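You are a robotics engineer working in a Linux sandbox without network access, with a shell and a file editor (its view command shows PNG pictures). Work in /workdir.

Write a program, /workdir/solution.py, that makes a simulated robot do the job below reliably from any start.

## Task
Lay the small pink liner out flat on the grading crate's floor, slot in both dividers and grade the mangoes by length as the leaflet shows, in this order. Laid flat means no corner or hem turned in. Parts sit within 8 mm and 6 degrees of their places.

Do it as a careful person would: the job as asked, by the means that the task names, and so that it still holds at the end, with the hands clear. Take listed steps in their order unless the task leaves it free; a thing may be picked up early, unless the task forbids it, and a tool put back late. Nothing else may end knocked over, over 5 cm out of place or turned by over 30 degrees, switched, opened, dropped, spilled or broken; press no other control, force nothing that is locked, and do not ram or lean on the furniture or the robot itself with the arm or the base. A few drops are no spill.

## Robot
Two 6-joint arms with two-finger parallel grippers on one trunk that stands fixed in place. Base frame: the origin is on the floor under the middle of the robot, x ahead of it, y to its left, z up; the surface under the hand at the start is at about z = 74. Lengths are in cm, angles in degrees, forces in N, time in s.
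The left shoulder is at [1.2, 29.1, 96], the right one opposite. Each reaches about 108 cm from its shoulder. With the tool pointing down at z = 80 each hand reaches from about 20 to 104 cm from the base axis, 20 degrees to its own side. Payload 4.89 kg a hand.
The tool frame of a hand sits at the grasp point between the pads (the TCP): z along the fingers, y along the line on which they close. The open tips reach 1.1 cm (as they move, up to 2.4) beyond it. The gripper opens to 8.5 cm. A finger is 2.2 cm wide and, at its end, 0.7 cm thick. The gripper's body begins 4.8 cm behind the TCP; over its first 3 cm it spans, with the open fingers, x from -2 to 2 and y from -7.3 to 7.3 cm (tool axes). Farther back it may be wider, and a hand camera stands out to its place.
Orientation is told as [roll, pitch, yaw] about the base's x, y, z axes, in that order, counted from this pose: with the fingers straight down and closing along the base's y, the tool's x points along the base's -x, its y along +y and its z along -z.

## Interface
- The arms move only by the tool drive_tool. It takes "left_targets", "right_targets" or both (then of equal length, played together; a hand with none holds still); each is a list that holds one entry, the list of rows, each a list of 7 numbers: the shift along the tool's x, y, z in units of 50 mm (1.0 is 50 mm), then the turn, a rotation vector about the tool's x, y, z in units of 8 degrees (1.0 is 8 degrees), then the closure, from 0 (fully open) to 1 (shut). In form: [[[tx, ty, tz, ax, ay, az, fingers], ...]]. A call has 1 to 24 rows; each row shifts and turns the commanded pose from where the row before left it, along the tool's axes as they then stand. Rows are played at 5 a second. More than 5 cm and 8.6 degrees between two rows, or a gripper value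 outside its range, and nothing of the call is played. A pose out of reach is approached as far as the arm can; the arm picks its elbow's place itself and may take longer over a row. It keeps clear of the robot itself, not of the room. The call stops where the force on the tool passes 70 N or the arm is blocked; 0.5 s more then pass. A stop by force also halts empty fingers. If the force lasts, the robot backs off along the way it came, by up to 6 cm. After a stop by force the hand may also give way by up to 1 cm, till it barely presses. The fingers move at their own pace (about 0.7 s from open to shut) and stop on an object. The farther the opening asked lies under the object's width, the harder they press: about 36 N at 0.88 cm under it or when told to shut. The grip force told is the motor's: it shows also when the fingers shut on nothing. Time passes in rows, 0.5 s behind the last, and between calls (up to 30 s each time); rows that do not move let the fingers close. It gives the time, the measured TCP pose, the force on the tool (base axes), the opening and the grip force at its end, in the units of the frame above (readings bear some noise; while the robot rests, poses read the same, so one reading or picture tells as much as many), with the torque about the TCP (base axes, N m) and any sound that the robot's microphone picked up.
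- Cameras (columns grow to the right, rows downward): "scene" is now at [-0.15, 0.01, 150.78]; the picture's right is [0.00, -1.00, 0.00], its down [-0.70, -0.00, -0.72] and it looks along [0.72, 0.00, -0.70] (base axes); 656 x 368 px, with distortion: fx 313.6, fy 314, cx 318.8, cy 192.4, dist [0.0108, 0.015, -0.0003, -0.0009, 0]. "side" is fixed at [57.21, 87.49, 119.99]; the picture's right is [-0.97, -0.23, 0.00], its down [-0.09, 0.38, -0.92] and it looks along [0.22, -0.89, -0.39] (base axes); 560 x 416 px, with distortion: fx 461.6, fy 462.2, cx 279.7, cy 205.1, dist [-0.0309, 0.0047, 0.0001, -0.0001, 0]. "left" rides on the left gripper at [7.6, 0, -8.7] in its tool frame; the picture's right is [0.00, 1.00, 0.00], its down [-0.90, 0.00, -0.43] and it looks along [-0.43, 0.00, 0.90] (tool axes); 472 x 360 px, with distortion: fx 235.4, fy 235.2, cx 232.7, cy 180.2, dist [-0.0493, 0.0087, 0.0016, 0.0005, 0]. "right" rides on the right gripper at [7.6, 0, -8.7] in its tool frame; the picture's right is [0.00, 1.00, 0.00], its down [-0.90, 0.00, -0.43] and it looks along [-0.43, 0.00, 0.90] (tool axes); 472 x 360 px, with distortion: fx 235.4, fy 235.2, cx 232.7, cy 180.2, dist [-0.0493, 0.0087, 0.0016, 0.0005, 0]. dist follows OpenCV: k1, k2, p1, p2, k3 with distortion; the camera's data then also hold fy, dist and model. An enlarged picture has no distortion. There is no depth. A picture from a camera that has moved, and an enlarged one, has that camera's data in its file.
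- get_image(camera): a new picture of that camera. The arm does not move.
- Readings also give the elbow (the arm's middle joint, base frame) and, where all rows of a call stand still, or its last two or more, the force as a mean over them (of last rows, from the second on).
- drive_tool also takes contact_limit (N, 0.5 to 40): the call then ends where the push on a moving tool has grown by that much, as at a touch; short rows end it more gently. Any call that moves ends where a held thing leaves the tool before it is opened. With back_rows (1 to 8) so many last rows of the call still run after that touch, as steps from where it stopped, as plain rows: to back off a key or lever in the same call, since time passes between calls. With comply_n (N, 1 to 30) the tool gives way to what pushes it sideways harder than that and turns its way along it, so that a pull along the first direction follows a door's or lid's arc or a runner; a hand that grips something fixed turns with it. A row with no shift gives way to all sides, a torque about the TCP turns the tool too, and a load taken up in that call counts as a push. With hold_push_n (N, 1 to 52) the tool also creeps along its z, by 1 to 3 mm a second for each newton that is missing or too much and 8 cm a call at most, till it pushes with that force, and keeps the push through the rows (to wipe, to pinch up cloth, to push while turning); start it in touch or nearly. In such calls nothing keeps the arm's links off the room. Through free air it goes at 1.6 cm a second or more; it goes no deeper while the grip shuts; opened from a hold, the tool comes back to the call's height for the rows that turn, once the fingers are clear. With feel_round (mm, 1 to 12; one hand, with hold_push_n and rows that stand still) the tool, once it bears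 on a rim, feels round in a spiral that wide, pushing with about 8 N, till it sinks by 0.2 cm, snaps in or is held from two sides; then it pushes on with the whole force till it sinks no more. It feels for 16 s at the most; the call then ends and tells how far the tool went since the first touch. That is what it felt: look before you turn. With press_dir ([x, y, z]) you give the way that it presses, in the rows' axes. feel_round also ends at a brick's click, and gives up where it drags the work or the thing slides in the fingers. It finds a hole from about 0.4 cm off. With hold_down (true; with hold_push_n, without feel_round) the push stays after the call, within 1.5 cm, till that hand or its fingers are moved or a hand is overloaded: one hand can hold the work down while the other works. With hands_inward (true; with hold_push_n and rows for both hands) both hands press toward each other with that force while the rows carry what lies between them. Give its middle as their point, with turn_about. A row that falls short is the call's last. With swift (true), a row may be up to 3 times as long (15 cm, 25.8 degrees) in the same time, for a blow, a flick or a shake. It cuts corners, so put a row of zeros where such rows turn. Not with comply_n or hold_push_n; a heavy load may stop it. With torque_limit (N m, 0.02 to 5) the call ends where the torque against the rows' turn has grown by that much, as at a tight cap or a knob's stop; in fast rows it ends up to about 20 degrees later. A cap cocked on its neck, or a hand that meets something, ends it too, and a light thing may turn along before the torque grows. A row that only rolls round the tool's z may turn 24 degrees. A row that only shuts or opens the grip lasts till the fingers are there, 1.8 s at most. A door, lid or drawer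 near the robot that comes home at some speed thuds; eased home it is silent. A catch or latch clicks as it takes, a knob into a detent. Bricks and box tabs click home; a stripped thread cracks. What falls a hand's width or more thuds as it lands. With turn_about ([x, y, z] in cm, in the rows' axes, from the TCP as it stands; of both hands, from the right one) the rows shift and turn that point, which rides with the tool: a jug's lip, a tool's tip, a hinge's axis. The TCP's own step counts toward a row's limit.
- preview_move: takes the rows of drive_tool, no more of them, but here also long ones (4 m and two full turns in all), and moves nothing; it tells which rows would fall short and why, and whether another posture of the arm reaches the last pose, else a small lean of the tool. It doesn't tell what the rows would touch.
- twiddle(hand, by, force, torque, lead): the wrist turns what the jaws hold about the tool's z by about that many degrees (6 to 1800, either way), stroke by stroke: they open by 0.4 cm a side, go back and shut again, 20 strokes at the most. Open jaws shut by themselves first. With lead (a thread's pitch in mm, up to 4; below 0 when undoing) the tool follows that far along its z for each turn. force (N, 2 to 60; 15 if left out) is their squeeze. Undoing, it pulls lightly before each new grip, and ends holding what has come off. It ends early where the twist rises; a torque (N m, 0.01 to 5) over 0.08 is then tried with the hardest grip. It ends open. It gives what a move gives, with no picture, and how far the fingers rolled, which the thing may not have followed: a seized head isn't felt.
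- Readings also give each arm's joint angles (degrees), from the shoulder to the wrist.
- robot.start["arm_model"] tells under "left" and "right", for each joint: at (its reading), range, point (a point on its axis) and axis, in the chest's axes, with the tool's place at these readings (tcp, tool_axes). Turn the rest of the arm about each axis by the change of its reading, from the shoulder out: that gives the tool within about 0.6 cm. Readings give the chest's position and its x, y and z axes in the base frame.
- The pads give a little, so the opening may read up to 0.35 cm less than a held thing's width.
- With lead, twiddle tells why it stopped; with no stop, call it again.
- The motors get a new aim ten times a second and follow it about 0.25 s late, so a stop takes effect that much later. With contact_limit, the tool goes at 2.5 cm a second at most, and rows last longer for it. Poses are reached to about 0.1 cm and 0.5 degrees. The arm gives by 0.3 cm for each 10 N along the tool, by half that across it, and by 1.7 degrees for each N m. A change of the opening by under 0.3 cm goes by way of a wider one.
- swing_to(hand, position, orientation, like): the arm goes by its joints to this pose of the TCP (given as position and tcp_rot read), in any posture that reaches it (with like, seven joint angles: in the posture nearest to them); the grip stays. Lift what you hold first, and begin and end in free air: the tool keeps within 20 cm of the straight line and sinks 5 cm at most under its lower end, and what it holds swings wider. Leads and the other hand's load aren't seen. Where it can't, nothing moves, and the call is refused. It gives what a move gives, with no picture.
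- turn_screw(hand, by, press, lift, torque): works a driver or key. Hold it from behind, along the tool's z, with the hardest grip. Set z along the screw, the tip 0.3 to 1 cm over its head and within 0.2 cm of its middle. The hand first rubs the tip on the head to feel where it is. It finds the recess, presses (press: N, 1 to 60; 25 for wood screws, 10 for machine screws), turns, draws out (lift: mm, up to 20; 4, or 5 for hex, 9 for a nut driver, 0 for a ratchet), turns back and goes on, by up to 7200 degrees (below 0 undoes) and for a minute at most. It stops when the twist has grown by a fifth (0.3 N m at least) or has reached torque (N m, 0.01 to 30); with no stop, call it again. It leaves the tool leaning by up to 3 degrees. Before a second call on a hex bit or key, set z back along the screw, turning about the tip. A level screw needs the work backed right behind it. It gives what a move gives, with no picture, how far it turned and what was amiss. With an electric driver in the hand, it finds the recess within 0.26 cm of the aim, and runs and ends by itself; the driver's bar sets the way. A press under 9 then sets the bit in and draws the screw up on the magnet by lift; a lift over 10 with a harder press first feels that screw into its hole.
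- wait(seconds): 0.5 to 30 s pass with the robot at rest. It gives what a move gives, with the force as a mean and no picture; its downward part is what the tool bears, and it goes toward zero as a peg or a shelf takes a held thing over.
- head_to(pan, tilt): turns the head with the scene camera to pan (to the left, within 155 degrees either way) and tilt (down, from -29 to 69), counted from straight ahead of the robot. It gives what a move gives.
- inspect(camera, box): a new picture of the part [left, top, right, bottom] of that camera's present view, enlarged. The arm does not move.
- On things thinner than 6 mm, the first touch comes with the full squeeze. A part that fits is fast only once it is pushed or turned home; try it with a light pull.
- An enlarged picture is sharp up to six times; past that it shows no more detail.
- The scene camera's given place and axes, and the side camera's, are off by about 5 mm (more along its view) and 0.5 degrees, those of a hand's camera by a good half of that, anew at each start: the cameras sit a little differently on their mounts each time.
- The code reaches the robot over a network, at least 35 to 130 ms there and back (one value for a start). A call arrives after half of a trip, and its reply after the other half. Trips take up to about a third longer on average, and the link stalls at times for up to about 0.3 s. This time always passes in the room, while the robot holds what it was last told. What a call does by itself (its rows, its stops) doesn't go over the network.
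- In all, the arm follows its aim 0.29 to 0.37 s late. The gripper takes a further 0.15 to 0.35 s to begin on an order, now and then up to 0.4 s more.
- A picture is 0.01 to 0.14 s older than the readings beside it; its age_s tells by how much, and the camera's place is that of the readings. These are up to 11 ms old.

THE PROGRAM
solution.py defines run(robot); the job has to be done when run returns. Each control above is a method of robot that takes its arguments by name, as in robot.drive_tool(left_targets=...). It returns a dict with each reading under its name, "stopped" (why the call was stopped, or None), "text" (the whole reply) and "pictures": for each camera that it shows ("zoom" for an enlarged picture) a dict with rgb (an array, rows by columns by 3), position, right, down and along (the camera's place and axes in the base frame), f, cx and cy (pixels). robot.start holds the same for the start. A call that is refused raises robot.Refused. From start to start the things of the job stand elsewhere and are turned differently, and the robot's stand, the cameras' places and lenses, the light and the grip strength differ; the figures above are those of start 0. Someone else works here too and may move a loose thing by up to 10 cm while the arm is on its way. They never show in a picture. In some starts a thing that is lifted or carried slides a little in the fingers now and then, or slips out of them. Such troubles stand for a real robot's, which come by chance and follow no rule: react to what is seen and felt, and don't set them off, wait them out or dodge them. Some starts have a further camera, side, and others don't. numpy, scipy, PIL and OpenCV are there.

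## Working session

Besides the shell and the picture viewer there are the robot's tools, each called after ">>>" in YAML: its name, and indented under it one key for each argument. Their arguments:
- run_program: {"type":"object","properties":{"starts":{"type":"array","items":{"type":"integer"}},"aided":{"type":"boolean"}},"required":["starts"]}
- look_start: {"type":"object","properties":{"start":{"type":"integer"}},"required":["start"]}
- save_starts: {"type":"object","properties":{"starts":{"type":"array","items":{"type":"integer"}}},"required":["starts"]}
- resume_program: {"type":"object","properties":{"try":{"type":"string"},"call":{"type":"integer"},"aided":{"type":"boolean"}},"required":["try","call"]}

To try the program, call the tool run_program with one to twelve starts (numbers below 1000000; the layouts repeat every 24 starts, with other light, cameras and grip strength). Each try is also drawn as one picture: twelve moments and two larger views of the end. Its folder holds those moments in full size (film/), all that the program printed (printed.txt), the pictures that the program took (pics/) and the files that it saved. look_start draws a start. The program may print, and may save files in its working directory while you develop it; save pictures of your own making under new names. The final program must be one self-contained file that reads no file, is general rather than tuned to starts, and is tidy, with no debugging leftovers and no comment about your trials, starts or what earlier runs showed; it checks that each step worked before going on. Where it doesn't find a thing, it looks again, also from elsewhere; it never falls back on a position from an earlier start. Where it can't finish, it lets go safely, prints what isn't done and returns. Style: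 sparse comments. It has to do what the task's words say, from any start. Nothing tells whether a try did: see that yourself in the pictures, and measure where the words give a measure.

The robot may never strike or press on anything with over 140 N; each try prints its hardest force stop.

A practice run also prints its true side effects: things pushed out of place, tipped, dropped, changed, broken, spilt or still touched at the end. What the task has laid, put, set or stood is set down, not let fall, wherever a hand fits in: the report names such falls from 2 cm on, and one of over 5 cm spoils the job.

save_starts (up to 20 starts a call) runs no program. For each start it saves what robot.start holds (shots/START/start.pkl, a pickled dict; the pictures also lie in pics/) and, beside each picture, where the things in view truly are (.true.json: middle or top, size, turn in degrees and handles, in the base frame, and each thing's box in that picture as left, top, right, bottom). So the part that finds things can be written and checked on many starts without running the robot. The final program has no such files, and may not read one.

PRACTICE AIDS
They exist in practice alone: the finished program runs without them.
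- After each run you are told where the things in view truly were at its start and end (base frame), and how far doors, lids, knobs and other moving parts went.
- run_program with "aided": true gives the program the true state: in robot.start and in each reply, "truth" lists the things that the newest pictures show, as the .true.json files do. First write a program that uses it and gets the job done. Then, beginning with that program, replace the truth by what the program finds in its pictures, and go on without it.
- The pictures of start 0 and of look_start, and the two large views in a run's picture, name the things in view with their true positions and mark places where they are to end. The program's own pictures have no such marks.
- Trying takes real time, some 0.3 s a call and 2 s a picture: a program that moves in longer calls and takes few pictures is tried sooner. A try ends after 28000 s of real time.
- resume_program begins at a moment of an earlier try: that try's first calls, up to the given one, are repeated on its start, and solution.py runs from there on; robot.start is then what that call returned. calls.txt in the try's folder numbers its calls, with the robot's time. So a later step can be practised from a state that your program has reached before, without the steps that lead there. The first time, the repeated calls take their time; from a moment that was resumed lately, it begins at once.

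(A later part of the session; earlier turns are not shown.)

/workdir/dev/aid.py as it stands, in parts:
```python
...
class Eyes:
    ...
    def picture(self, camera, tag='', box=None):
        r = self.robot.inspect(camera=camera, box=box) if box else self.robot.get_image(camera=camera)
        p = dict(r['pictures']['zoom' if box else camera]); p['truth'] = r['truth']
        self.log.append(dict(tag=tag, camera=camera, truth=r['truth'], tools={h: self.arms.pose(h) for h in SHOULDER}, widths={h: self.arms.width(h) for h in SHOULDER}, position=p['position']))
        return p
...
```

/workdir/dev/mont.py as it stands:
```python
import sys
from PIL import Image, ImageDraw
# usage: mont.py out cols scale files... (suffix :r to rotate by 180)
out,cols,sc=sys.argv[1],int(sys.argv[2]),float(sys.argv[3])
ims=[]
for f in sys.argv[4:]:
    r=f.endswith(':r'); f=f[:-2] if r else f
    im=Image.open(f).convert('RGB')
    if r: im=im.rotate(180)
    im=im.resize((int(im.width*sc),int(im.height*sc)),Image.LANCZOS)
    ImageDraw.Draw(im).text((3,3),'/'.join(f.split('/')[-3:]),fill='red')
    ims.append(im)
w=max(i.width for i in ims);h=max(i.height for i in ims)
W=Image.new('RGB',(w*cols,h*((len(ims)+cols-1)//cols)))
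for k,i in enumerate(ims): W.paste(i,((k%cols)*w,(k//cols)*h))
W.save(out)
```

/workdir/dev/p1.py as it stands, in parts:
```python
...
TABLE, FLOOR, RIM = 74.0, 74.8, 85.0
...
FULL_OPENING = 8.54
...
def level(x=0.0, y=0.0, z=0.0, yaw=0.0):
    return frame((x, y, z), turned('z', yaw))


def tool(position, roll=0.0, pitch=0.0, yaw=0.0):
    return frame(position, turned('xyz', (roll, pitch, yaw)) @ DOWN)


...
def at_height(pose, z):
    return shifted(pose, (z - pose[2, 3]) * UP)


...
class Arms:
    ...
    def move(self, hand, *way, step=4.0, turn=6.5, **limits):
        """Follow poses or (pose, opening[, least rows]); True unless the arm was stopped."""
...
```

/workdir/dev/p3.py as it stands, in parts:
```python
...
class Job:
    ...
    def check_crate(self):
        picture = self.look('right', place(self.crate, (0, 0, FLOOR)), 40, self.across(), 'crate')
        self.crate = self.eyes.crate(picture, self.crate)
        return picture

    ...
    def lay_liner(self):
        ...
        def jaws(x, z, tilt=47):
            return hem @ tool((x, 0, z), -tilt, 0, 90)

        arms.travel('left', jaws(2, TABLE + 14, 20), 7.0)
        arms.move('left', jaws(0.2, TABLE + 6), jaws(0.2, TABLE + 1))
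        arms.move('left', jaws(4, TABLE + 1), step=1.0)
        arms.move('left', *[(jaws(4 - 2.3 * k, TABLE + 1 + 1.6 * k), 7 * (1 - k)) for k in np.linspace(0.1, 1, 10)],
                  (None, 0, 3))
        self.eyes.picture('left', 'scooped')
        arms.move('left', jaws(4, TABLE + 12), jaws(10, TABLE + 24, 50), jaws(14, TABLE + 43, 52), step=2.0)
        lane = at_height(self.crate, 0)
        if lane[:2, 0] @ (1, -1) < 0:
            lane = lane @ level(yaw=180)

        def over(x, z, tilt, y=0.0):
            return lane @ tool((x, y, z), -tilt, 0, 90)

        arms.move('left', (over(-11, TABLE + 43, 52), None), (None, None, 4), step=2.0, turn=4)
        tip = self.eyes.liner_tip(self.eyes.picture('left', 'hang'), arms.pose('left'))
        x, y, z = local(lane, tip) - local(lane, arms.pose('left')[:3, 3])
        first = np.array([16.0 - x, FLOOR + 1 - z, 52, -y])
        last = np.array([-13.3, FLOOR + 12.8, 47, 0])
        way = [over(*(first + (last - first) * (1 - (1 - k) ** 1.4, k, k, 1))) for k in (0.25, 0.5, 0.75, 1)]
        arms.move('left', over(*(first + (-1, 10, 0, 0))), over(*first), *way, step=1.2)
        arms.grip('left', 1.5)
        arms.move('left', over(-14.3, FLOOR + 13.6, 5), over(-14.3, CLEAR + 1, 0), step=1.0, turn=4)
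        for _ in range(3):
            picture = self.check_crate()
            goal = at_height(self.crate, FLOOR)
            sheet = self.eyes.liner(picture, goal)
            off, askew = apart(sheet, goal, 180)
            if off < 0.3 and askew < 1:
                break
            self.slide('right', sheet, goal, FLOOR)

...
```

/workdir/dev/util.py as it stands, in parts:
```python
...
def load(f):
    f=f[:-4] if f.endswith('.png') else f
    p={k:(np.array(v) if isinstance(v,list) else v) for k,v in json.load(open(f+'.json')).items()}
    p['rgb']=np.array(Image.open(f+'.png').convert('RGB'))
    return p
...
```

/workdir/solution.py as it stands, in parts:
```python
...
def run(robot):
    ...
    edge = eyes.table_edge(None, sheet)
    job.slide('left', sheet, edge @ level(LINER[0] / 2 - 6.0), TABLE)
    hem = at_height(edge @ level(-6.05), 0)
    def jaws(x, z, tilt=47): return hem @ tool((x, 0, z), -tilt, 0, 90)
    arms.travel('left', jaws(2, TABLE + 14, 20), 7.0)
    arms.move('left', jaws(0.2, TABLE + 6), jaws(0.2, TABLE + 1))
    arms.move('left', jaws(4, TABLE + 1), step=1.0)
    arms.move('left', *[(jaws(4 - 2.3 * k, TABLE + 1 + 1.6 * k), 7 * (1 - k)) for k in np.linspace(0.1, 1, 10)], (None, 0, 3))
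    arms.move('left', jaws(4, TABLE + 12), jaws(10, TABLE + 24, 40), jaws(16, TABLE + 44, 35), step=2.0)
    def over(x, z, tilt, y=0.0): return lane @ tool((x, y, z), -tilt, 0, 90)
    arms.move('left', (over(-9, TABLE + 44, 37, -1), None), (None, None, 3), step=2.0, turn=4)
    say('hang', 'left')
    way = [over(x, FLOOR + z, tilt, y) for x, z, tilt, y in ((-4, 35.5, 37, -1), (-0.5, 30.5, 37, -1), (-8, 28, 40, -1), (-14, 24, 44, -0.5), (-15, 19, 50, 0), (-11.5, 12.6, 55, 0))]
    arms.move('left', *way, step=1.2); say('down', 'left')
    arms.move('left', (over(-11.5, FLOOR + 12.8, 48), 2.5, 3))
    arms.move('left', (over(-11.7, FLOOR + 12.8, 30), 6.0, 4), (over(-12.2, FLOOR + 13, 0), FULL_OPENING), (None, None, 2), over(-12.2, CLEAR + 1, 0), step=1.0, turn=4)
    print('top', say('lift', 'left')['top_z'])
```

>>> run_program:
  starts: [0,16,13,7,6,9]
  aided: true

```text
start 0: the program ran to its end; ended at 56 s after 21 calls; force stops 0; side effects: none; picture: runs/022_start0/film.png
truly, at the start (base frame, cm): small pink liner middle [80.0, 40.5, 74.1], its own corners [[63.9, 29.5, 74.0], [96.8, 30.7, 74.0], [96.1, 51.5, 74.0], [63.1, 50.4, 74.0]], 100% lying open; grading crate's floor top [79.0, -3.0, 74.8], turned -90.0 degrees; crate divider middle [88.2, 25.7, 79.1], turned -6.0 degrees; crate divider middle [87.8, 22.1, 79.1], turned -6.0 degrees; long netted mango middle [69.4, -30.0, 76.5], turned 7.0 degrees; long netted mango middle [96.4, -39.7, 76.5], turned 174.0 degrees; long netted mango middle [80.7, -50.7, 76.5], turned -21.0 degrees; medium netted mango middle [84.3, -30.4, 76.3], turned -176.0 degrees; medium netted mango middle [68.1, -39.0, 76.3], turned -3.0 degrees; medium netted mango middle [98.2, -51.1,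 76.3], turned 7.0 degrees; short netted mango middle [105.5, -20.4, 76.1], turned 14.0 degrees; short netted mango middle [80.2, -39.7, 76.1], turned 180.0 degrees; short netted mango middle [65.8, -50.4, 76.1], turned 164.0 degrees; grading crate middle [79.0, -3.0, 79.5], turned -90.0 degrees
truly, at the end (base frame, cm): small pink liner middle [79.0, -3.9, 75.0], its own corners [[68.9, 12.8, 74.8], [68.2, -20.2, 74.8], [89.1, -20.6, 74.8], [89.7, 12.4, 75.2]], 100% lying open; grading crate's floor top [79.0, -3.0, 74.8], turned -90.0 degrees; crate divider middle [88.2, 25.7, 79.1], turned -6.0 degrees; crate divider middle [87.8, 22.1, 79.1], turned -6.0 degrees; long netted mango middle [69.4, -30.0, 76.5], turned 7.0 degrees; long netted mango middle [96.4, -39.7, 76.5], turned 174.0 degrees; long netted mango middle [80.7, -50.7, 76.5], turned -21.0 degrees; medium netted mango middle [84.3, -30.4, 76.3], turned -176.0 degrees; medium netted mango middle [68.1, -39.0, 76.3], turned -3.0 degrees; medium netted mango middle [98.2, -51.1, 76.3], turned 7.0 degrees; short netted mango middle [105.5, -20.4, 76.1], turned 14.0 degrees; short netted mango middle [80.2, -39.7, 76.1], turned 180.0 degrees; short netted mango middle [65.8, -50.4, 76.1], turned 164.0 degrees; grading crate middle [79.0, -3.0, 79.5], turned -90.0 degrees; divider holder middle [88.0, 23.9, 75.1], turned -6.0 degrees; grading leaflet middle [112.8, 6.5, 87.3], turned -89.0 degrees
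hang   tcp [-9.  -0.9 43.2] near [ -9.3 -11.2  44.2] [-7.6  9.2 44.9] far [  4.1 -11.5  14.2] [ 7.4  9.  15.5] mid [-1.2 -1.2 29.8] 0.48
down   tcp [-11.4  -0.   12.6] near [-13.6  -9.7  10.4] [-13.3   9.7  10.3] far [ 16.8 -10.8   0. ] [17.1 10.1  0.8] mid [ 1.8 -0.3  4.6] 0.87
lift   tcp [-12.2   0.1  18.2] near [-15.8 -10.1   0. ] [-15.4  10.7   0.4] far [ 17.2 -10.8   0. ] [17.6 10.1  0. ] mid [ 0.9 -0.   0.2] 1.0
top 75.9

start 16: the program ran to its end; ended at 53 s after 21 calls; force stops 0; side effects: none; picture: runs/022_start16/film.png
truly, at the start (base frame, cm): small pink liner middle [80.0, 40.5, 74.1], its own corners [[63.9, 29.5, 74.0], [96.8, 30.7, 74.0], [96.1, 51.5, 74.0], [63.1, 50.4, 74.0]], 100% lying open; grading crate's floor top [80.1, -4.1, 74.8], turned -179.0 degrees; crate divider middle [76.3, 18.9, 79.1], turned 9.0 degrees; crate divider middle [76.8, 15.3, 79.1], turned 9.0 degrees; long netted mango middle [69.2, -27.8, 76.5], turned 24.0 degrees; long netted mango middle [96.2, -39.5, 76.5], turned 176.0 degrees; long netted mango middle [80.3, -47.8, 76.5], turned -3.0 degrees; medium netted mango middle [83.6, -28.6, 76.3], turned 173.0 degrees; medium netted mango middle [67.9, -38.3, 76.3], turned -3.0 degrees; medium netted mango middle [98.0, -51.4, 76.3], turned 8.0 degrees; short netted mango middle [102.2, -28.0, 76.1], turned -33.0 degrees; short netted mango middle [80.1, -38.0, 76.1], turned 178.0 degrees; short netted mango middle [65.1, -49.0, 76.1], turned 175.0 degrees; divider holder middle [76.5, 17.1, 75.1], turned 9.0 degrees; grading crate middle [80.1, -4.1, 79.5], turned -179.0 degrees
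truly, at the end (base frame, cm): small pink liner middle [80.5, -3.7, 75.0], its own corners [[64.6, -15.0, 74.8], [97.6, -13.2, 74.8], [96.3, 7.7, 74.8], [63.4, 5.6, 74.9]], 100% lying open; grading crate's floor top [80.1, -4.1, 74.8], turned -179.0 degrees; crate divider middle [76.3, 18.9, 79.1], turned 9.0 degrees; crate divider middle [76.8, 15.3, 79.1], turned 9.0 degrees; long netted mango middle [69.2, -27.8, 76.5], turned 24.0 degrees; long netted mango middle [96.2, -39.5, 76.5], turned 176.0 degrees; long netted mango middle [80.3, -47.8, 76.5], turned -3.0 degrees; medium netted mango middle [83.6, -28.6, 76.3], turned 173.0 degrees; medium netted mango middle [67.9, -38.3, 76.3], turned -3.0 degrees; medium netted mango middle [98.0, -51.4, 76.3], turned 8.0 degrees; short netted mango middle [102.2, -28.0, 76.1], turned -33.0 degrees; short netted mango middle [80.1, -38.0, 76.1], turned 178.0 degrees; short netted mango middle [65.1, -49.0, 76.1], turned 175.0 degrees; grading crate middle [80.1, -4.1, 79.5], turned -179.0 degrees; divider holder middle [76.5, 17.1, 75.1], turned 9.0 degrees
hang   tcp [-9.  -0.9 43.3] near [-10.4 -11.1  44.9] [-7.3  9.1 46. ] far [ -0.8 -10.9  13.3] [ 4.9  9.2 15.4] mid [-3.7 -0.8 29.8] 0.35
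down   tcp [-11.5  -0.1  12.5] near [-15.4  -7.9   8. ] [-16.3   8.2   8.6] far [16.1 -9.2  0. ] [14.7 11.6  0. ] mid [0.3 0.2 4.5] 0.85
lift   tcp [-12.1   0.1  18.3] near [-15.7 -10.6   0. ] [-16.5  10.    0.1] far [17.3 -9.4  0. ] [16.4 11.5  0. ] mid [0.4 0.4 0.2] 1.0
top 76.1

start 13: the program ran to its end; ended at 54 s after 21 calls; force stops 0; side effects: none; picture: runs/022_start13/film.png
truly, at the start (base frame, cm): small pink liner middle [80.0, 30.5, 74.1], its own corners [[63.9, 19.5, 74.0], [96.9, 20.7, 74.0], [96.1, 41.5, 74.0], [63.1, 40.4, 74.0]], 100% lying open; grading crate's floor top [80.1, -18.0, 74.8], turned -5.0 degrees; crate divider middle [86.7, 12.2, 79.1], turned -11.0 degrees; crate divider middle [86.0, 8.7, 79.1], turned -11.0 degrees; long netted mango middle [69.2, -39.8, 76.5], turned 3.0 degrees; long netted mango middle [95.0, -48.9, 76.5], turned -177.0 degrees; long netted mango middle [80.0, -58.9, 76.5], turned 3.0 degrees; medium netted mango middle [83.6, -39.7, 76.3], turned 180.0 degrees; medium netted mango middle [67.0, -47.7, 76.3], turned 3.0 degrees; medium netted mango middle [94.5, -59.4, 76.3], turned 25.0 degrees; short netted mango middle [102.2, -40.1, 76.1], turned -7.0 degrees; short netted mango middle [82.2, -48.0, 76.1], turned -164.0 degrees; short netted mango middle [66.4, -57.1, 76.1], turned 170.0 degrees; grading crate middle [80.1, -18.0, 79.5], turned -5.0 degrees; divider holder middle [86.4, 10.4, 75.1], turned -11.0 degrees
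truly, at the end (base frame, cm): small pink liner middle [79.4, -18.2, 75.0], its own corners [[61.7, -26.5, 74.8], [94.5, -30.6, 74.8], [97.0, -9.8, 74.8], [64.2, -5.9, 74.8]], 100% lying open; grading crate's floor top [80.1, -18.0, 74.8], turned -5.0 degrees; crate divider middle [86.7, 12.2, 79.1], turned -11.0 degrees; crate divider middle [86.0, 8.7, 79.1], turned -11.0 degrees; long netted mango middle [69.2, -39.8, 76.5], turned 3.0 degrees; long netted mango middle [95.0, -48.9, 76.5], turned -177.0 degrees; long netted mango middle [80.0, -58.9, 76.5], turned 3.0 degrees; medium netted mango middle [83.6, -39.7, 76.3], turned 180.0 degrees; medium netted mango middle [67.0, -47.7, 76.3], turned 3.0 degrees; medium netted mango middle [94.5, -59.4, 76.3], turned 25.0 degrees; short netted mango middle [102.2, -40.1, 76.1], turned -7.0 degrees; short netted mango middle [82.2, -48.0, 76.1], turned -164.0 degrees; short netted mango middle [66.4, -57.1, 76.1], turned 170.0 degrees; grading crate middle [80.1, -18.0, 79.5], turned -5.0 degrees; divider holder middle [86.4, 10.4, 75.1], turned -11.0 degrees
hang   tcp [-9.  -0.9 43.3] near [-10.2 -11.1  45.1] [-9.5  9.6 45. ] far [ -6.  -11.7  12.8] [-5.8  9.  12.5] mid [-6.7 -1.1 29.1] 0.15
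down   tcp [-11.5   0.1  12.6] near [-17.3  -5.4   6.9] [-15.7   5.    5.5] far [ 13.1 -12.1   3. ] [16.4  7.3  0.9] mid [ 0.3 -0.9  4.3] 0.75
lift   tcp [-12.2   0.   18.1] near [-17.6 -10.1   0. ] [-16.9  10.7   0. ] far [ 15.4 -11.3   0. ] [16.1  9.6  0. ] mid [-0.7 -0.3  0.2] 1.0
top 75.7

start 7: the program ran to its end; ended at 55 s after 22 calls; force stops 0; side effects: none; picture: runs/022_start7/film.png
truly, at the start (base frame, cm): small pink liner middle [80.0, 30.5, 74.1], its own corners [[63.9, 19.5, 74.0], [96.9, 20.7, 74.0], [96.1, 41.5, 74.0], [63.1, 40.4, 74.0]], 100% lying open; grading crate's floor top [79.0, -13.0, 74.8], turned -90.0 degrees; crate divider middle [90.6, 16.1, 79.1], turned 3.0 degrees; crate divider middle [90.8, 12.5, 79.1], turned 3.0 degrees; long netted mango middle [70.9, -38.4, 76.5], turned 3.0 degrees; long netted mango middle [93.1, -48.4, 76.5], turned -179.0 degrees; long netted mango middle [81.1, -60.0, 76.5], turned 4.0 degrees; medium netted mango middle [85.0, -39.7, 76.3], turned 178.0 degrees; medium netted mango middle [68.2, -48.0, 76.3], turned -6.0 degrees; medium netted mango middle [101.9, -59.4, 76.3], turned -3.0 degrees; short netted mango middle [99.6, -36.1, 76.1], turned 2.0 degrees; short netted mango middle [79.6, -49.3, 76.1], turned -180.0 degrees; short netted mango middle [65.5, -57.0, 76.1], turned 178.0 degrees; grading crate middle [79.0, -13.0, 79.5], turned -90.0 degrees; divider holder middle [90.7, 14.3, 75.1], turned 3.0 degrees
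truly, at the end (base frame, cm): small pink liner middle [79.2, -13.6, 75.3], its own corners [[68.2, 2.4, 74.8], [69.7, -30.6, 74.8], [90.6, -29.4, 75.7], [88.0, 3.5, 74.8]], 100% lying open; grading crate's floor top [79.0, -13.0, 74.8], turned -90.0 degrees; crate divider middle [90.6, 16.1, 79.1], turned 3.0 degrees; crate divider middle [90.8, 12.5, 79.1], turned 3.0 degrees; long netted mango middle [70.9, -38.4, 76.5], turned 3.0 degrees; long netted mango middle [93.1, -48.4, 76.5], turned -179.0 degrees; long netted mango middle [81.1, -60.0, 76.5], turned 4.0 degrees; medium netted mango middle [85.0, -39.7, 76.3], turned 178.0 degrees; medium netted mango middle [68.2, -48.0, 76.3], turned -6.0 degrees; medium netted mango middle [101.9, -59.4, 76.3], turned -3.0 degrees; short netted mango middle [99.6, -36.1, 76.1], turned 2.0 degrees; short netted mango middle [79.6, -49.3, 76.1], turned -180.0 degrees; short netted mango middle [65.5, -57.0, 76.1], turned 178.0 degrees; grading crate middle [79.0, -13.0, 79.5], turned -90.0 degrees; divider holder middle [90.7, 14.3, 75.1], turned 3.0 degrees; grading leaflet middle [116.6, -13.8, 87.3], turned -88.0 degrees
hang   tcp [-9.1 -1.  43.2] near [ -8.6 -11.1  44.3] [-11.1   8.7  43.7] far [  4.6 -10.4  14. ] [ 0.9  9.5 13. ] mid [-2.8 -0.7 29.1] 0.42
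down   tcp [-11.4   0.1  12.5] near [-14.7  -6.6   7.5] [-15.2   6.2   8.3] far [16.7 -9.   0.1] [15.9 11.8  0.1] mid [1.6 0.4 4.5] 0.77
lift   tcp [-12.1  -0.1  18.1] near [-15.4 -10.8   0. ] [-16.5   9.    0. ] far [17.6 -9.3  0. ] [16.4 11.6  0.9] mid [0.6 0.2 0.5] 1.0
top 76.6

start 6: the program ran to its end; ended at 57 s after 22 calls; force stops 0; side effects: none; picture: runs/022_start6/film.png
truly, at the start (base frame, cm): small pink liner middle [85.0, 35.5, 74.1], its own corners [[68.9, 24.5, 74.0], [101.9, 25.6, 74.0], [101.1, 46.5, 74.0], [68.2, 45.4, 74.0]], 100% lying open; grading crate's floor top [84.0, -8.0, 74.8], turned -90.0 degrees; crate divider middle [86.9, 21.8, 79.1], turned -6.0 degrees; crate divider middle [86.5, 18.2, 79.1], turned -6.0 degrees; long netted mango middle [74.2, -34.4, 76.5], turned 3.0 degrees; long netted mango middle [98.9, -43.9, 76.5], turned -176.0 degrees; long netted mango middle [85.4, -55.4, 76.5], turned 0.0 degrees; medium netted mango middle [89.5, -34.3, 76.3], turned 175.0 degrees; medium netted mango middle [74.1, -44.3, 76.3], turned -3.0 degrees; medium netted mango middle [102.0, -54.8, 76.3], turned -10.0 degrees; short netted mango middle [108.6, -28.1, 76.1], turned -21.0 degrees; short netted mango middle [86.4, -42.6, 76.1], turned -174.0 degrees; short netted mango middle [70.9, -54.2, 76.1], turned 170.0 degrees; grading crate middle [84.0, -8.0, 79.5], turned -90.0 degrees
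truly, at the end (base frame, cm): small pink liner middle [84.6, -8.3, 75.0], its own corners [[73.8, 8.0, 74.8], [74.5, -25.0, 74.8], [95.4, -24.5, 74.8], [94.6, 8.5, 75.1]], 100% lying open; grading crate's floor top [84.0, -8.0, 74.8], turned -90.0 degrees; crate divider middle [86.9, 21.8, 79.1], turned -6.0 degrees; crate divider middle [86.5, 18.2, 79.1], turned -6.0 degrees; long netted mango middle [74.2, -34.4, 76.5], turned 3.0 degrees; long netted mango middle [98.9, -43.9, 76.5], turned -176.0 degrees; long netted mango middle [85.4, -55.4, 76.5], turned 0.0 degrees; medium netted mango middle [89.5, -34.3, 76.3], turned 175.0 degrees; medium netted mango middle [74.1, -44.3, 76.3], turned -3.0 degrees; medium netted mango middle [102.0, -54.8, 76.3], turned -10.0 degrees; short netted mango middle [108.6, -28.1, 76.1], turned -21.0 degrees; short netted mango middle [86.4, -42.6, 76.1], turned -174.0 degrees; short netted mango middle [70.9, -54.2, 76.1], turned 170.0 degrees; grading crate middle [84.0, -8.0, 79.5], turned -90.0 degrees; divider holder middle [86.7, 20.0, 75.1], turned -6.0 degrees; grading leaflet middle [119.5, 5.0, 87.3], turned -93.0 degrees
hang   tcp [-9.  -0.9 43.3] near [-10.2 -11.   44.6] [-13.7   8.6  42.8] far [-3.8 -9.3 12.6] [-0.7 11.1 14.2] mid [-5.1  0.  29.5] 0.29
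down   tcp [-11.3  -0.   12.6] near [-13.4 -10.1  12.2] [-13.5  10.6  13.2] far [16.9 -9.4  0. ] [16.4 11.5  0. ] mid [1.5 0.6 5.9] 0.93
lift   tcp [-12.2   0.   18.2] near [-16.  -10.2   0. ] [-16.5  10.6   0.3] far [17.  -9.5  0. ] [16.5 11.4  0. ] mid [0.3 0.6 0.2] 1.0
top 75.9

start 9: the program ran to its end; ended at 57 s after 22 calls; force stops 0; side effects: none; picture: runs/022_start9/film.png
truly, at the start (base frame, cm): small pink liner middle [85.0, 40.5, 74.1], its own corners [[68.9, 29.5, 74.0], [101.9, 30.6, 74.0], [101.1, 51.5, 74.0], [68.2, 50.4, 74.0]], 100% lying open; grading crate's floor top [84.0, -3.0, 74.8], turned -90.0 degrees; crate divider middle [88.6, 26.7, 79.1], turned 7.0 degrees; crate divider middle [89.1, 23.1, 79.1], turned 7.0 degrees; long netted mango middle [74.8, -29.4, 76.5], turned -13.0 degrees; long netted mango middle [98.0, -39.0, 76.5], turned -176.0 degrees; long netted mango middle [85.8, -50.3, 76.5], turned 3.0 degrees; medium netted mango middle [88.9, -29.8, 76.3], turned 175.0 degrees; medium netted mango middle [73.7, -38.8, 76.3], turned 0.0 degrees; medium netted mango middle [105.9, -48.8, 76.3], turned -24.0 degrees; short netted mango middle [104.6, -30.8, 76.1], turned -6.0 degrees; short netted mango middle [85.0, -38.8, 76.1], turned -176.0 degrees; short netted mango middle [72.2, -50.3, 76.1], turned -178.0 degrees; grading crate middle [84.0, -3.0, 79.5], turned -90.0 degrees
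truly, at the end (base frame, cm): small pink liner middle [84.8, -2.9, 74.9], its own corners [[73.8, 13.2, 74.8], [74.9, -19.8, 74.8], [95.8, -19.0, 74.8], [94.5, 13.9, 74.8]], 100% lying open; grading crate's floor top [84.0, -3.0, 74.8], turned -90.0 degrees; crate divider middle [88.6, 26.7, 79.1], turned 7.0 degrees; crate divider middle [89.1, 23.1, 79.1], turned 7.0 degrees; long netted mango middle [74.8, -29.4, 76.5], turned -13.0 degrees; long netted mango middle [98.0, -39.0, 76.5], turned -176.0 degrees; long netted mango middle [85.8, -50.3, 76.5], turned 3.0 degrees; medium netted mango middle [88.9, -29.8, 76.3], turned 175.0 degrees; medium netted mango middle [73.7, -38.8, 76.3], turned 0.0 degrees; medium netted mango middle [105.9, -48.8, 76.3], turned -24.0 degrees; short netted mango middle [104.6, -30.8, 76.1], turned -6.0 degrees; short netted mango middle [85.0, -38.8, 76.1], turned -176.0 degrees; short netted mango middle [72.2, -50.3, 76.1], turned -178.0 degrees; grading crate middle [84.0, -3.0, 79.5], turned -90.0 degrees; divider holder middle [88.9, 24.9, 75.1], turned 7.0 degrees; grading leaflet middle [117.7, -2.7, 87.3], turned -84.0 degrees
hang   tcp [-9.  -1.  43.2] near [-12.2 -10.8  43.1] [-5.7  7.6 48. ] far [ 0.3 -7.3 12.8] [ 9.  10.8 18.7] mid [-2.3  0.2 30.5] 0.38
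down   tcp [-11.4   0.   12.5] near [-15.1  -8.4   8.4] [-15.6   8.9   9. ] far [16.4 -9.1  0. ] [15.6 11.8  0. ] mid [0.9 0.6 4.9] 0.87
lift   tcp [-12.2  -0.1  18.2] near [-16.2 -10.2   0. ] [-16.9  10.5   0. ] far [16.8 -9.1  0. ] [16.  11.8  0. ] mid [-0.1  0.8  0.1] 1.0
top 75.6
```

```bash
cd /workdir; cat > /tmp/q.py <<'E'
import pickle,sys,numpy as np
sys.path.insert(0,'/workdir')
np.set_printoptions(precision=2,suppress=True)
L=pickle.load(open(sys.argv[1]+'/log.pkl','rb'))
for i,l in enumerate(L):
    if l['tag']=='held':
        T=l['tools'][l['camera']]
        ms=[t for t in l['truth'] if 'mango' in t['name'] and 'centre' in t]
        t=min(ms,key=lambda t:np.linalg.norm(np.array(t['centre'])-T[:3,3]))
        print(t['name'][:5],'in hand',(np.array(t['centre'])-T[:3,3])@T[:3,:3],t['yaw'],t['tilt'],l['widths'][l['camera']], 'roll', round(np.degrees(np.arcsin(T[2,1]))))
E
python3 /tmp/q.py runs/018_start0; python3 dev/mont.py dev/m.png 3 1 runs/018_start0/pics/139_right.png:r runs/018_start0/pics/141_right.png:r runs/018_start0/pics/147_right.png:r runs/018_start0/pics/155_right.png:r runs/018_start0/pics/134_right.png:r $(ls runs/018_start0/pics/*_right.png | tail -1):r
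```

```text
long  in hand [-0.01 -0.05  1.37] -90.0 5 5.39 roll 20
long  in hand [ 0.05 -0.06  1.44] -90.0 6 5.36 roll 24
long  in hand [-0.01  0.02  1.  ] -90.0 5 5.29 roll 0
mediu in hand [ 0.02 -0.03  1.54] -90.0 5 4.96 roll 20
mediu in hand [-0.1   0.04  1.46] -89.0 16 4.71 roll 24
mediu in hand [ 0.07 -0.07  1.51] -90.0 6 4.94 roll 20
mediu in hand [0.01 0.03 1.58] -91.0 14 4.73 roll -24
mediu in hand [0.05 0.   1.42] -89.0 6 4.99 roll -8
short in hand [-0.01  0.01  1.52] -90.0 16 4.41 roll 16
short in hand [-0.06  0.04  1.6 ] -90.0 16 4.42 roll -16
short in hand [-0.02  0.02  1.24] 14.0 16 4.56 roll 4
short in hand [-0.05  0.01  1.13] -90.0 15 4.46 roll 0
```

View /workdir/dev/m.png

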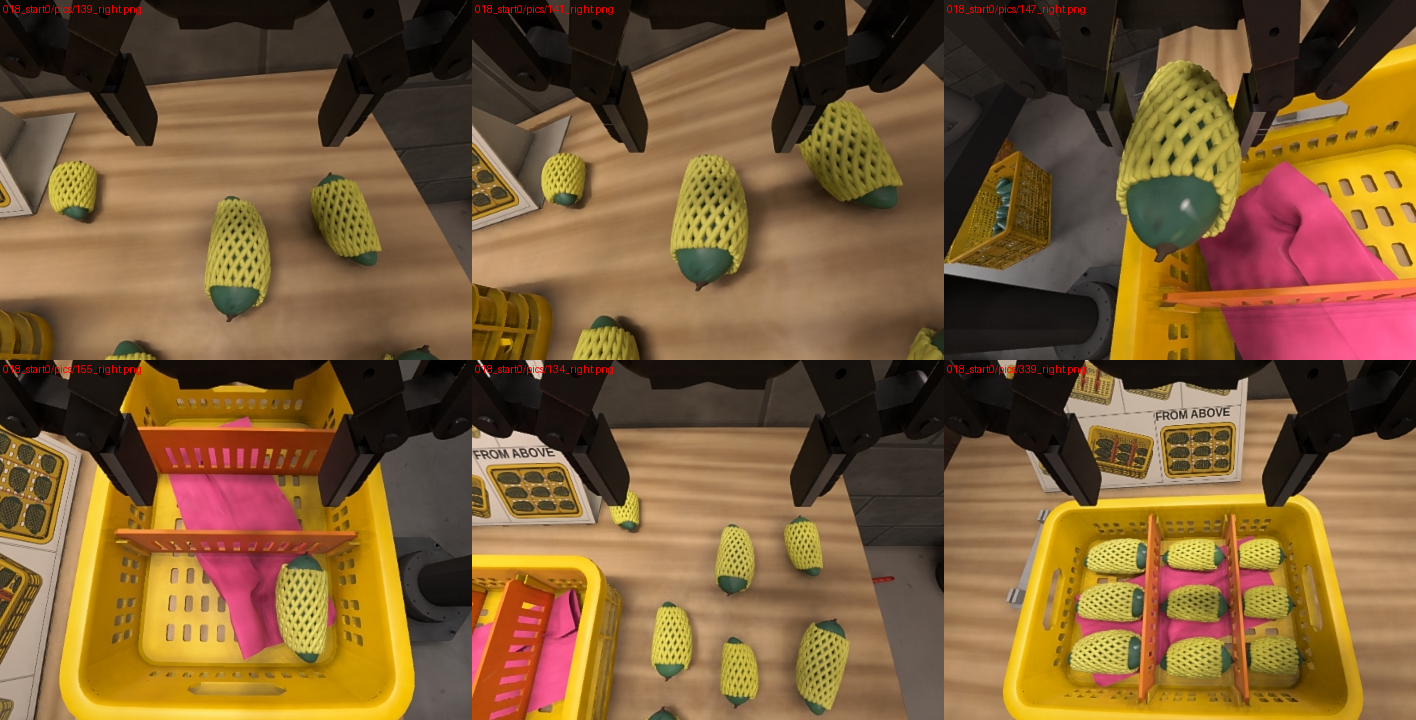

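```bash
cd /workdir; python3 - <<'E'
s=open('dev/p3.py').read()
a=s.index("        arms.move('left', jaws(4, TABLE + 12), jaws(10"); b=s.index("        for _ in range(3):\n            picture = self.check_crate()")
s=s[:a]+'''        arms.move('left', jaws(4, TABLE + 12), jaws(10, TABLE + 24, 40), jaws(16, TABLE + 44, 35), step=2.0)
        lane = at_height(self.crate, FLOOR)
        if lane[:2, 0] @ (1, -1) < 0:
            lane = lane @ level(yaw=180)

        def over(x, z, tilt, y=0.0):
            return lane @ tool((x, y, z), -tilt, 0, 90)

        arms.move('left', over(-9, 43, 37, -1), (None, None, 3), step=2.0, turn=4)
        self.eyes.picture('left', 'hang')
        arms.move('left', over(-4, 35.5, 37, -1), over(0, 30.5, 37, -1), over(-8, 28, 40, -1), over(-14, 24, 44, -0.5),
                  over(-15.5, 19, 50), over(-11.8, 12.8, 55), step=1.2)
        arms.move('left', (over(-11.8, 12.8, 48), 2.5, 3), (over(-11.8, 12.8, 30), 6.0, 4),
                  (over(-12.2, 13, 0), FULL_OPENING), (None, None, 2), over(-12.2, 18, 0), step=1.0, turn=4)
'''+s[b:]
open('dev/p3.py','w').write(s)
s=open('dev/aid.py').read()
s=s.replace("import pickle\n","import pickle, builtins\n_LOG = open('log.txt', 'w', buffering=1) if __name__ != 'solution' else None\ndef print(*a): builtins.print(*a, file=_LOG)\n")
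open('dev/aid.py','w').write(s)
E
cat dev/p1.py dev/aid.py dev/p3.py > solution.py; python3 -c "import solution"
```

```text
(no output)
```

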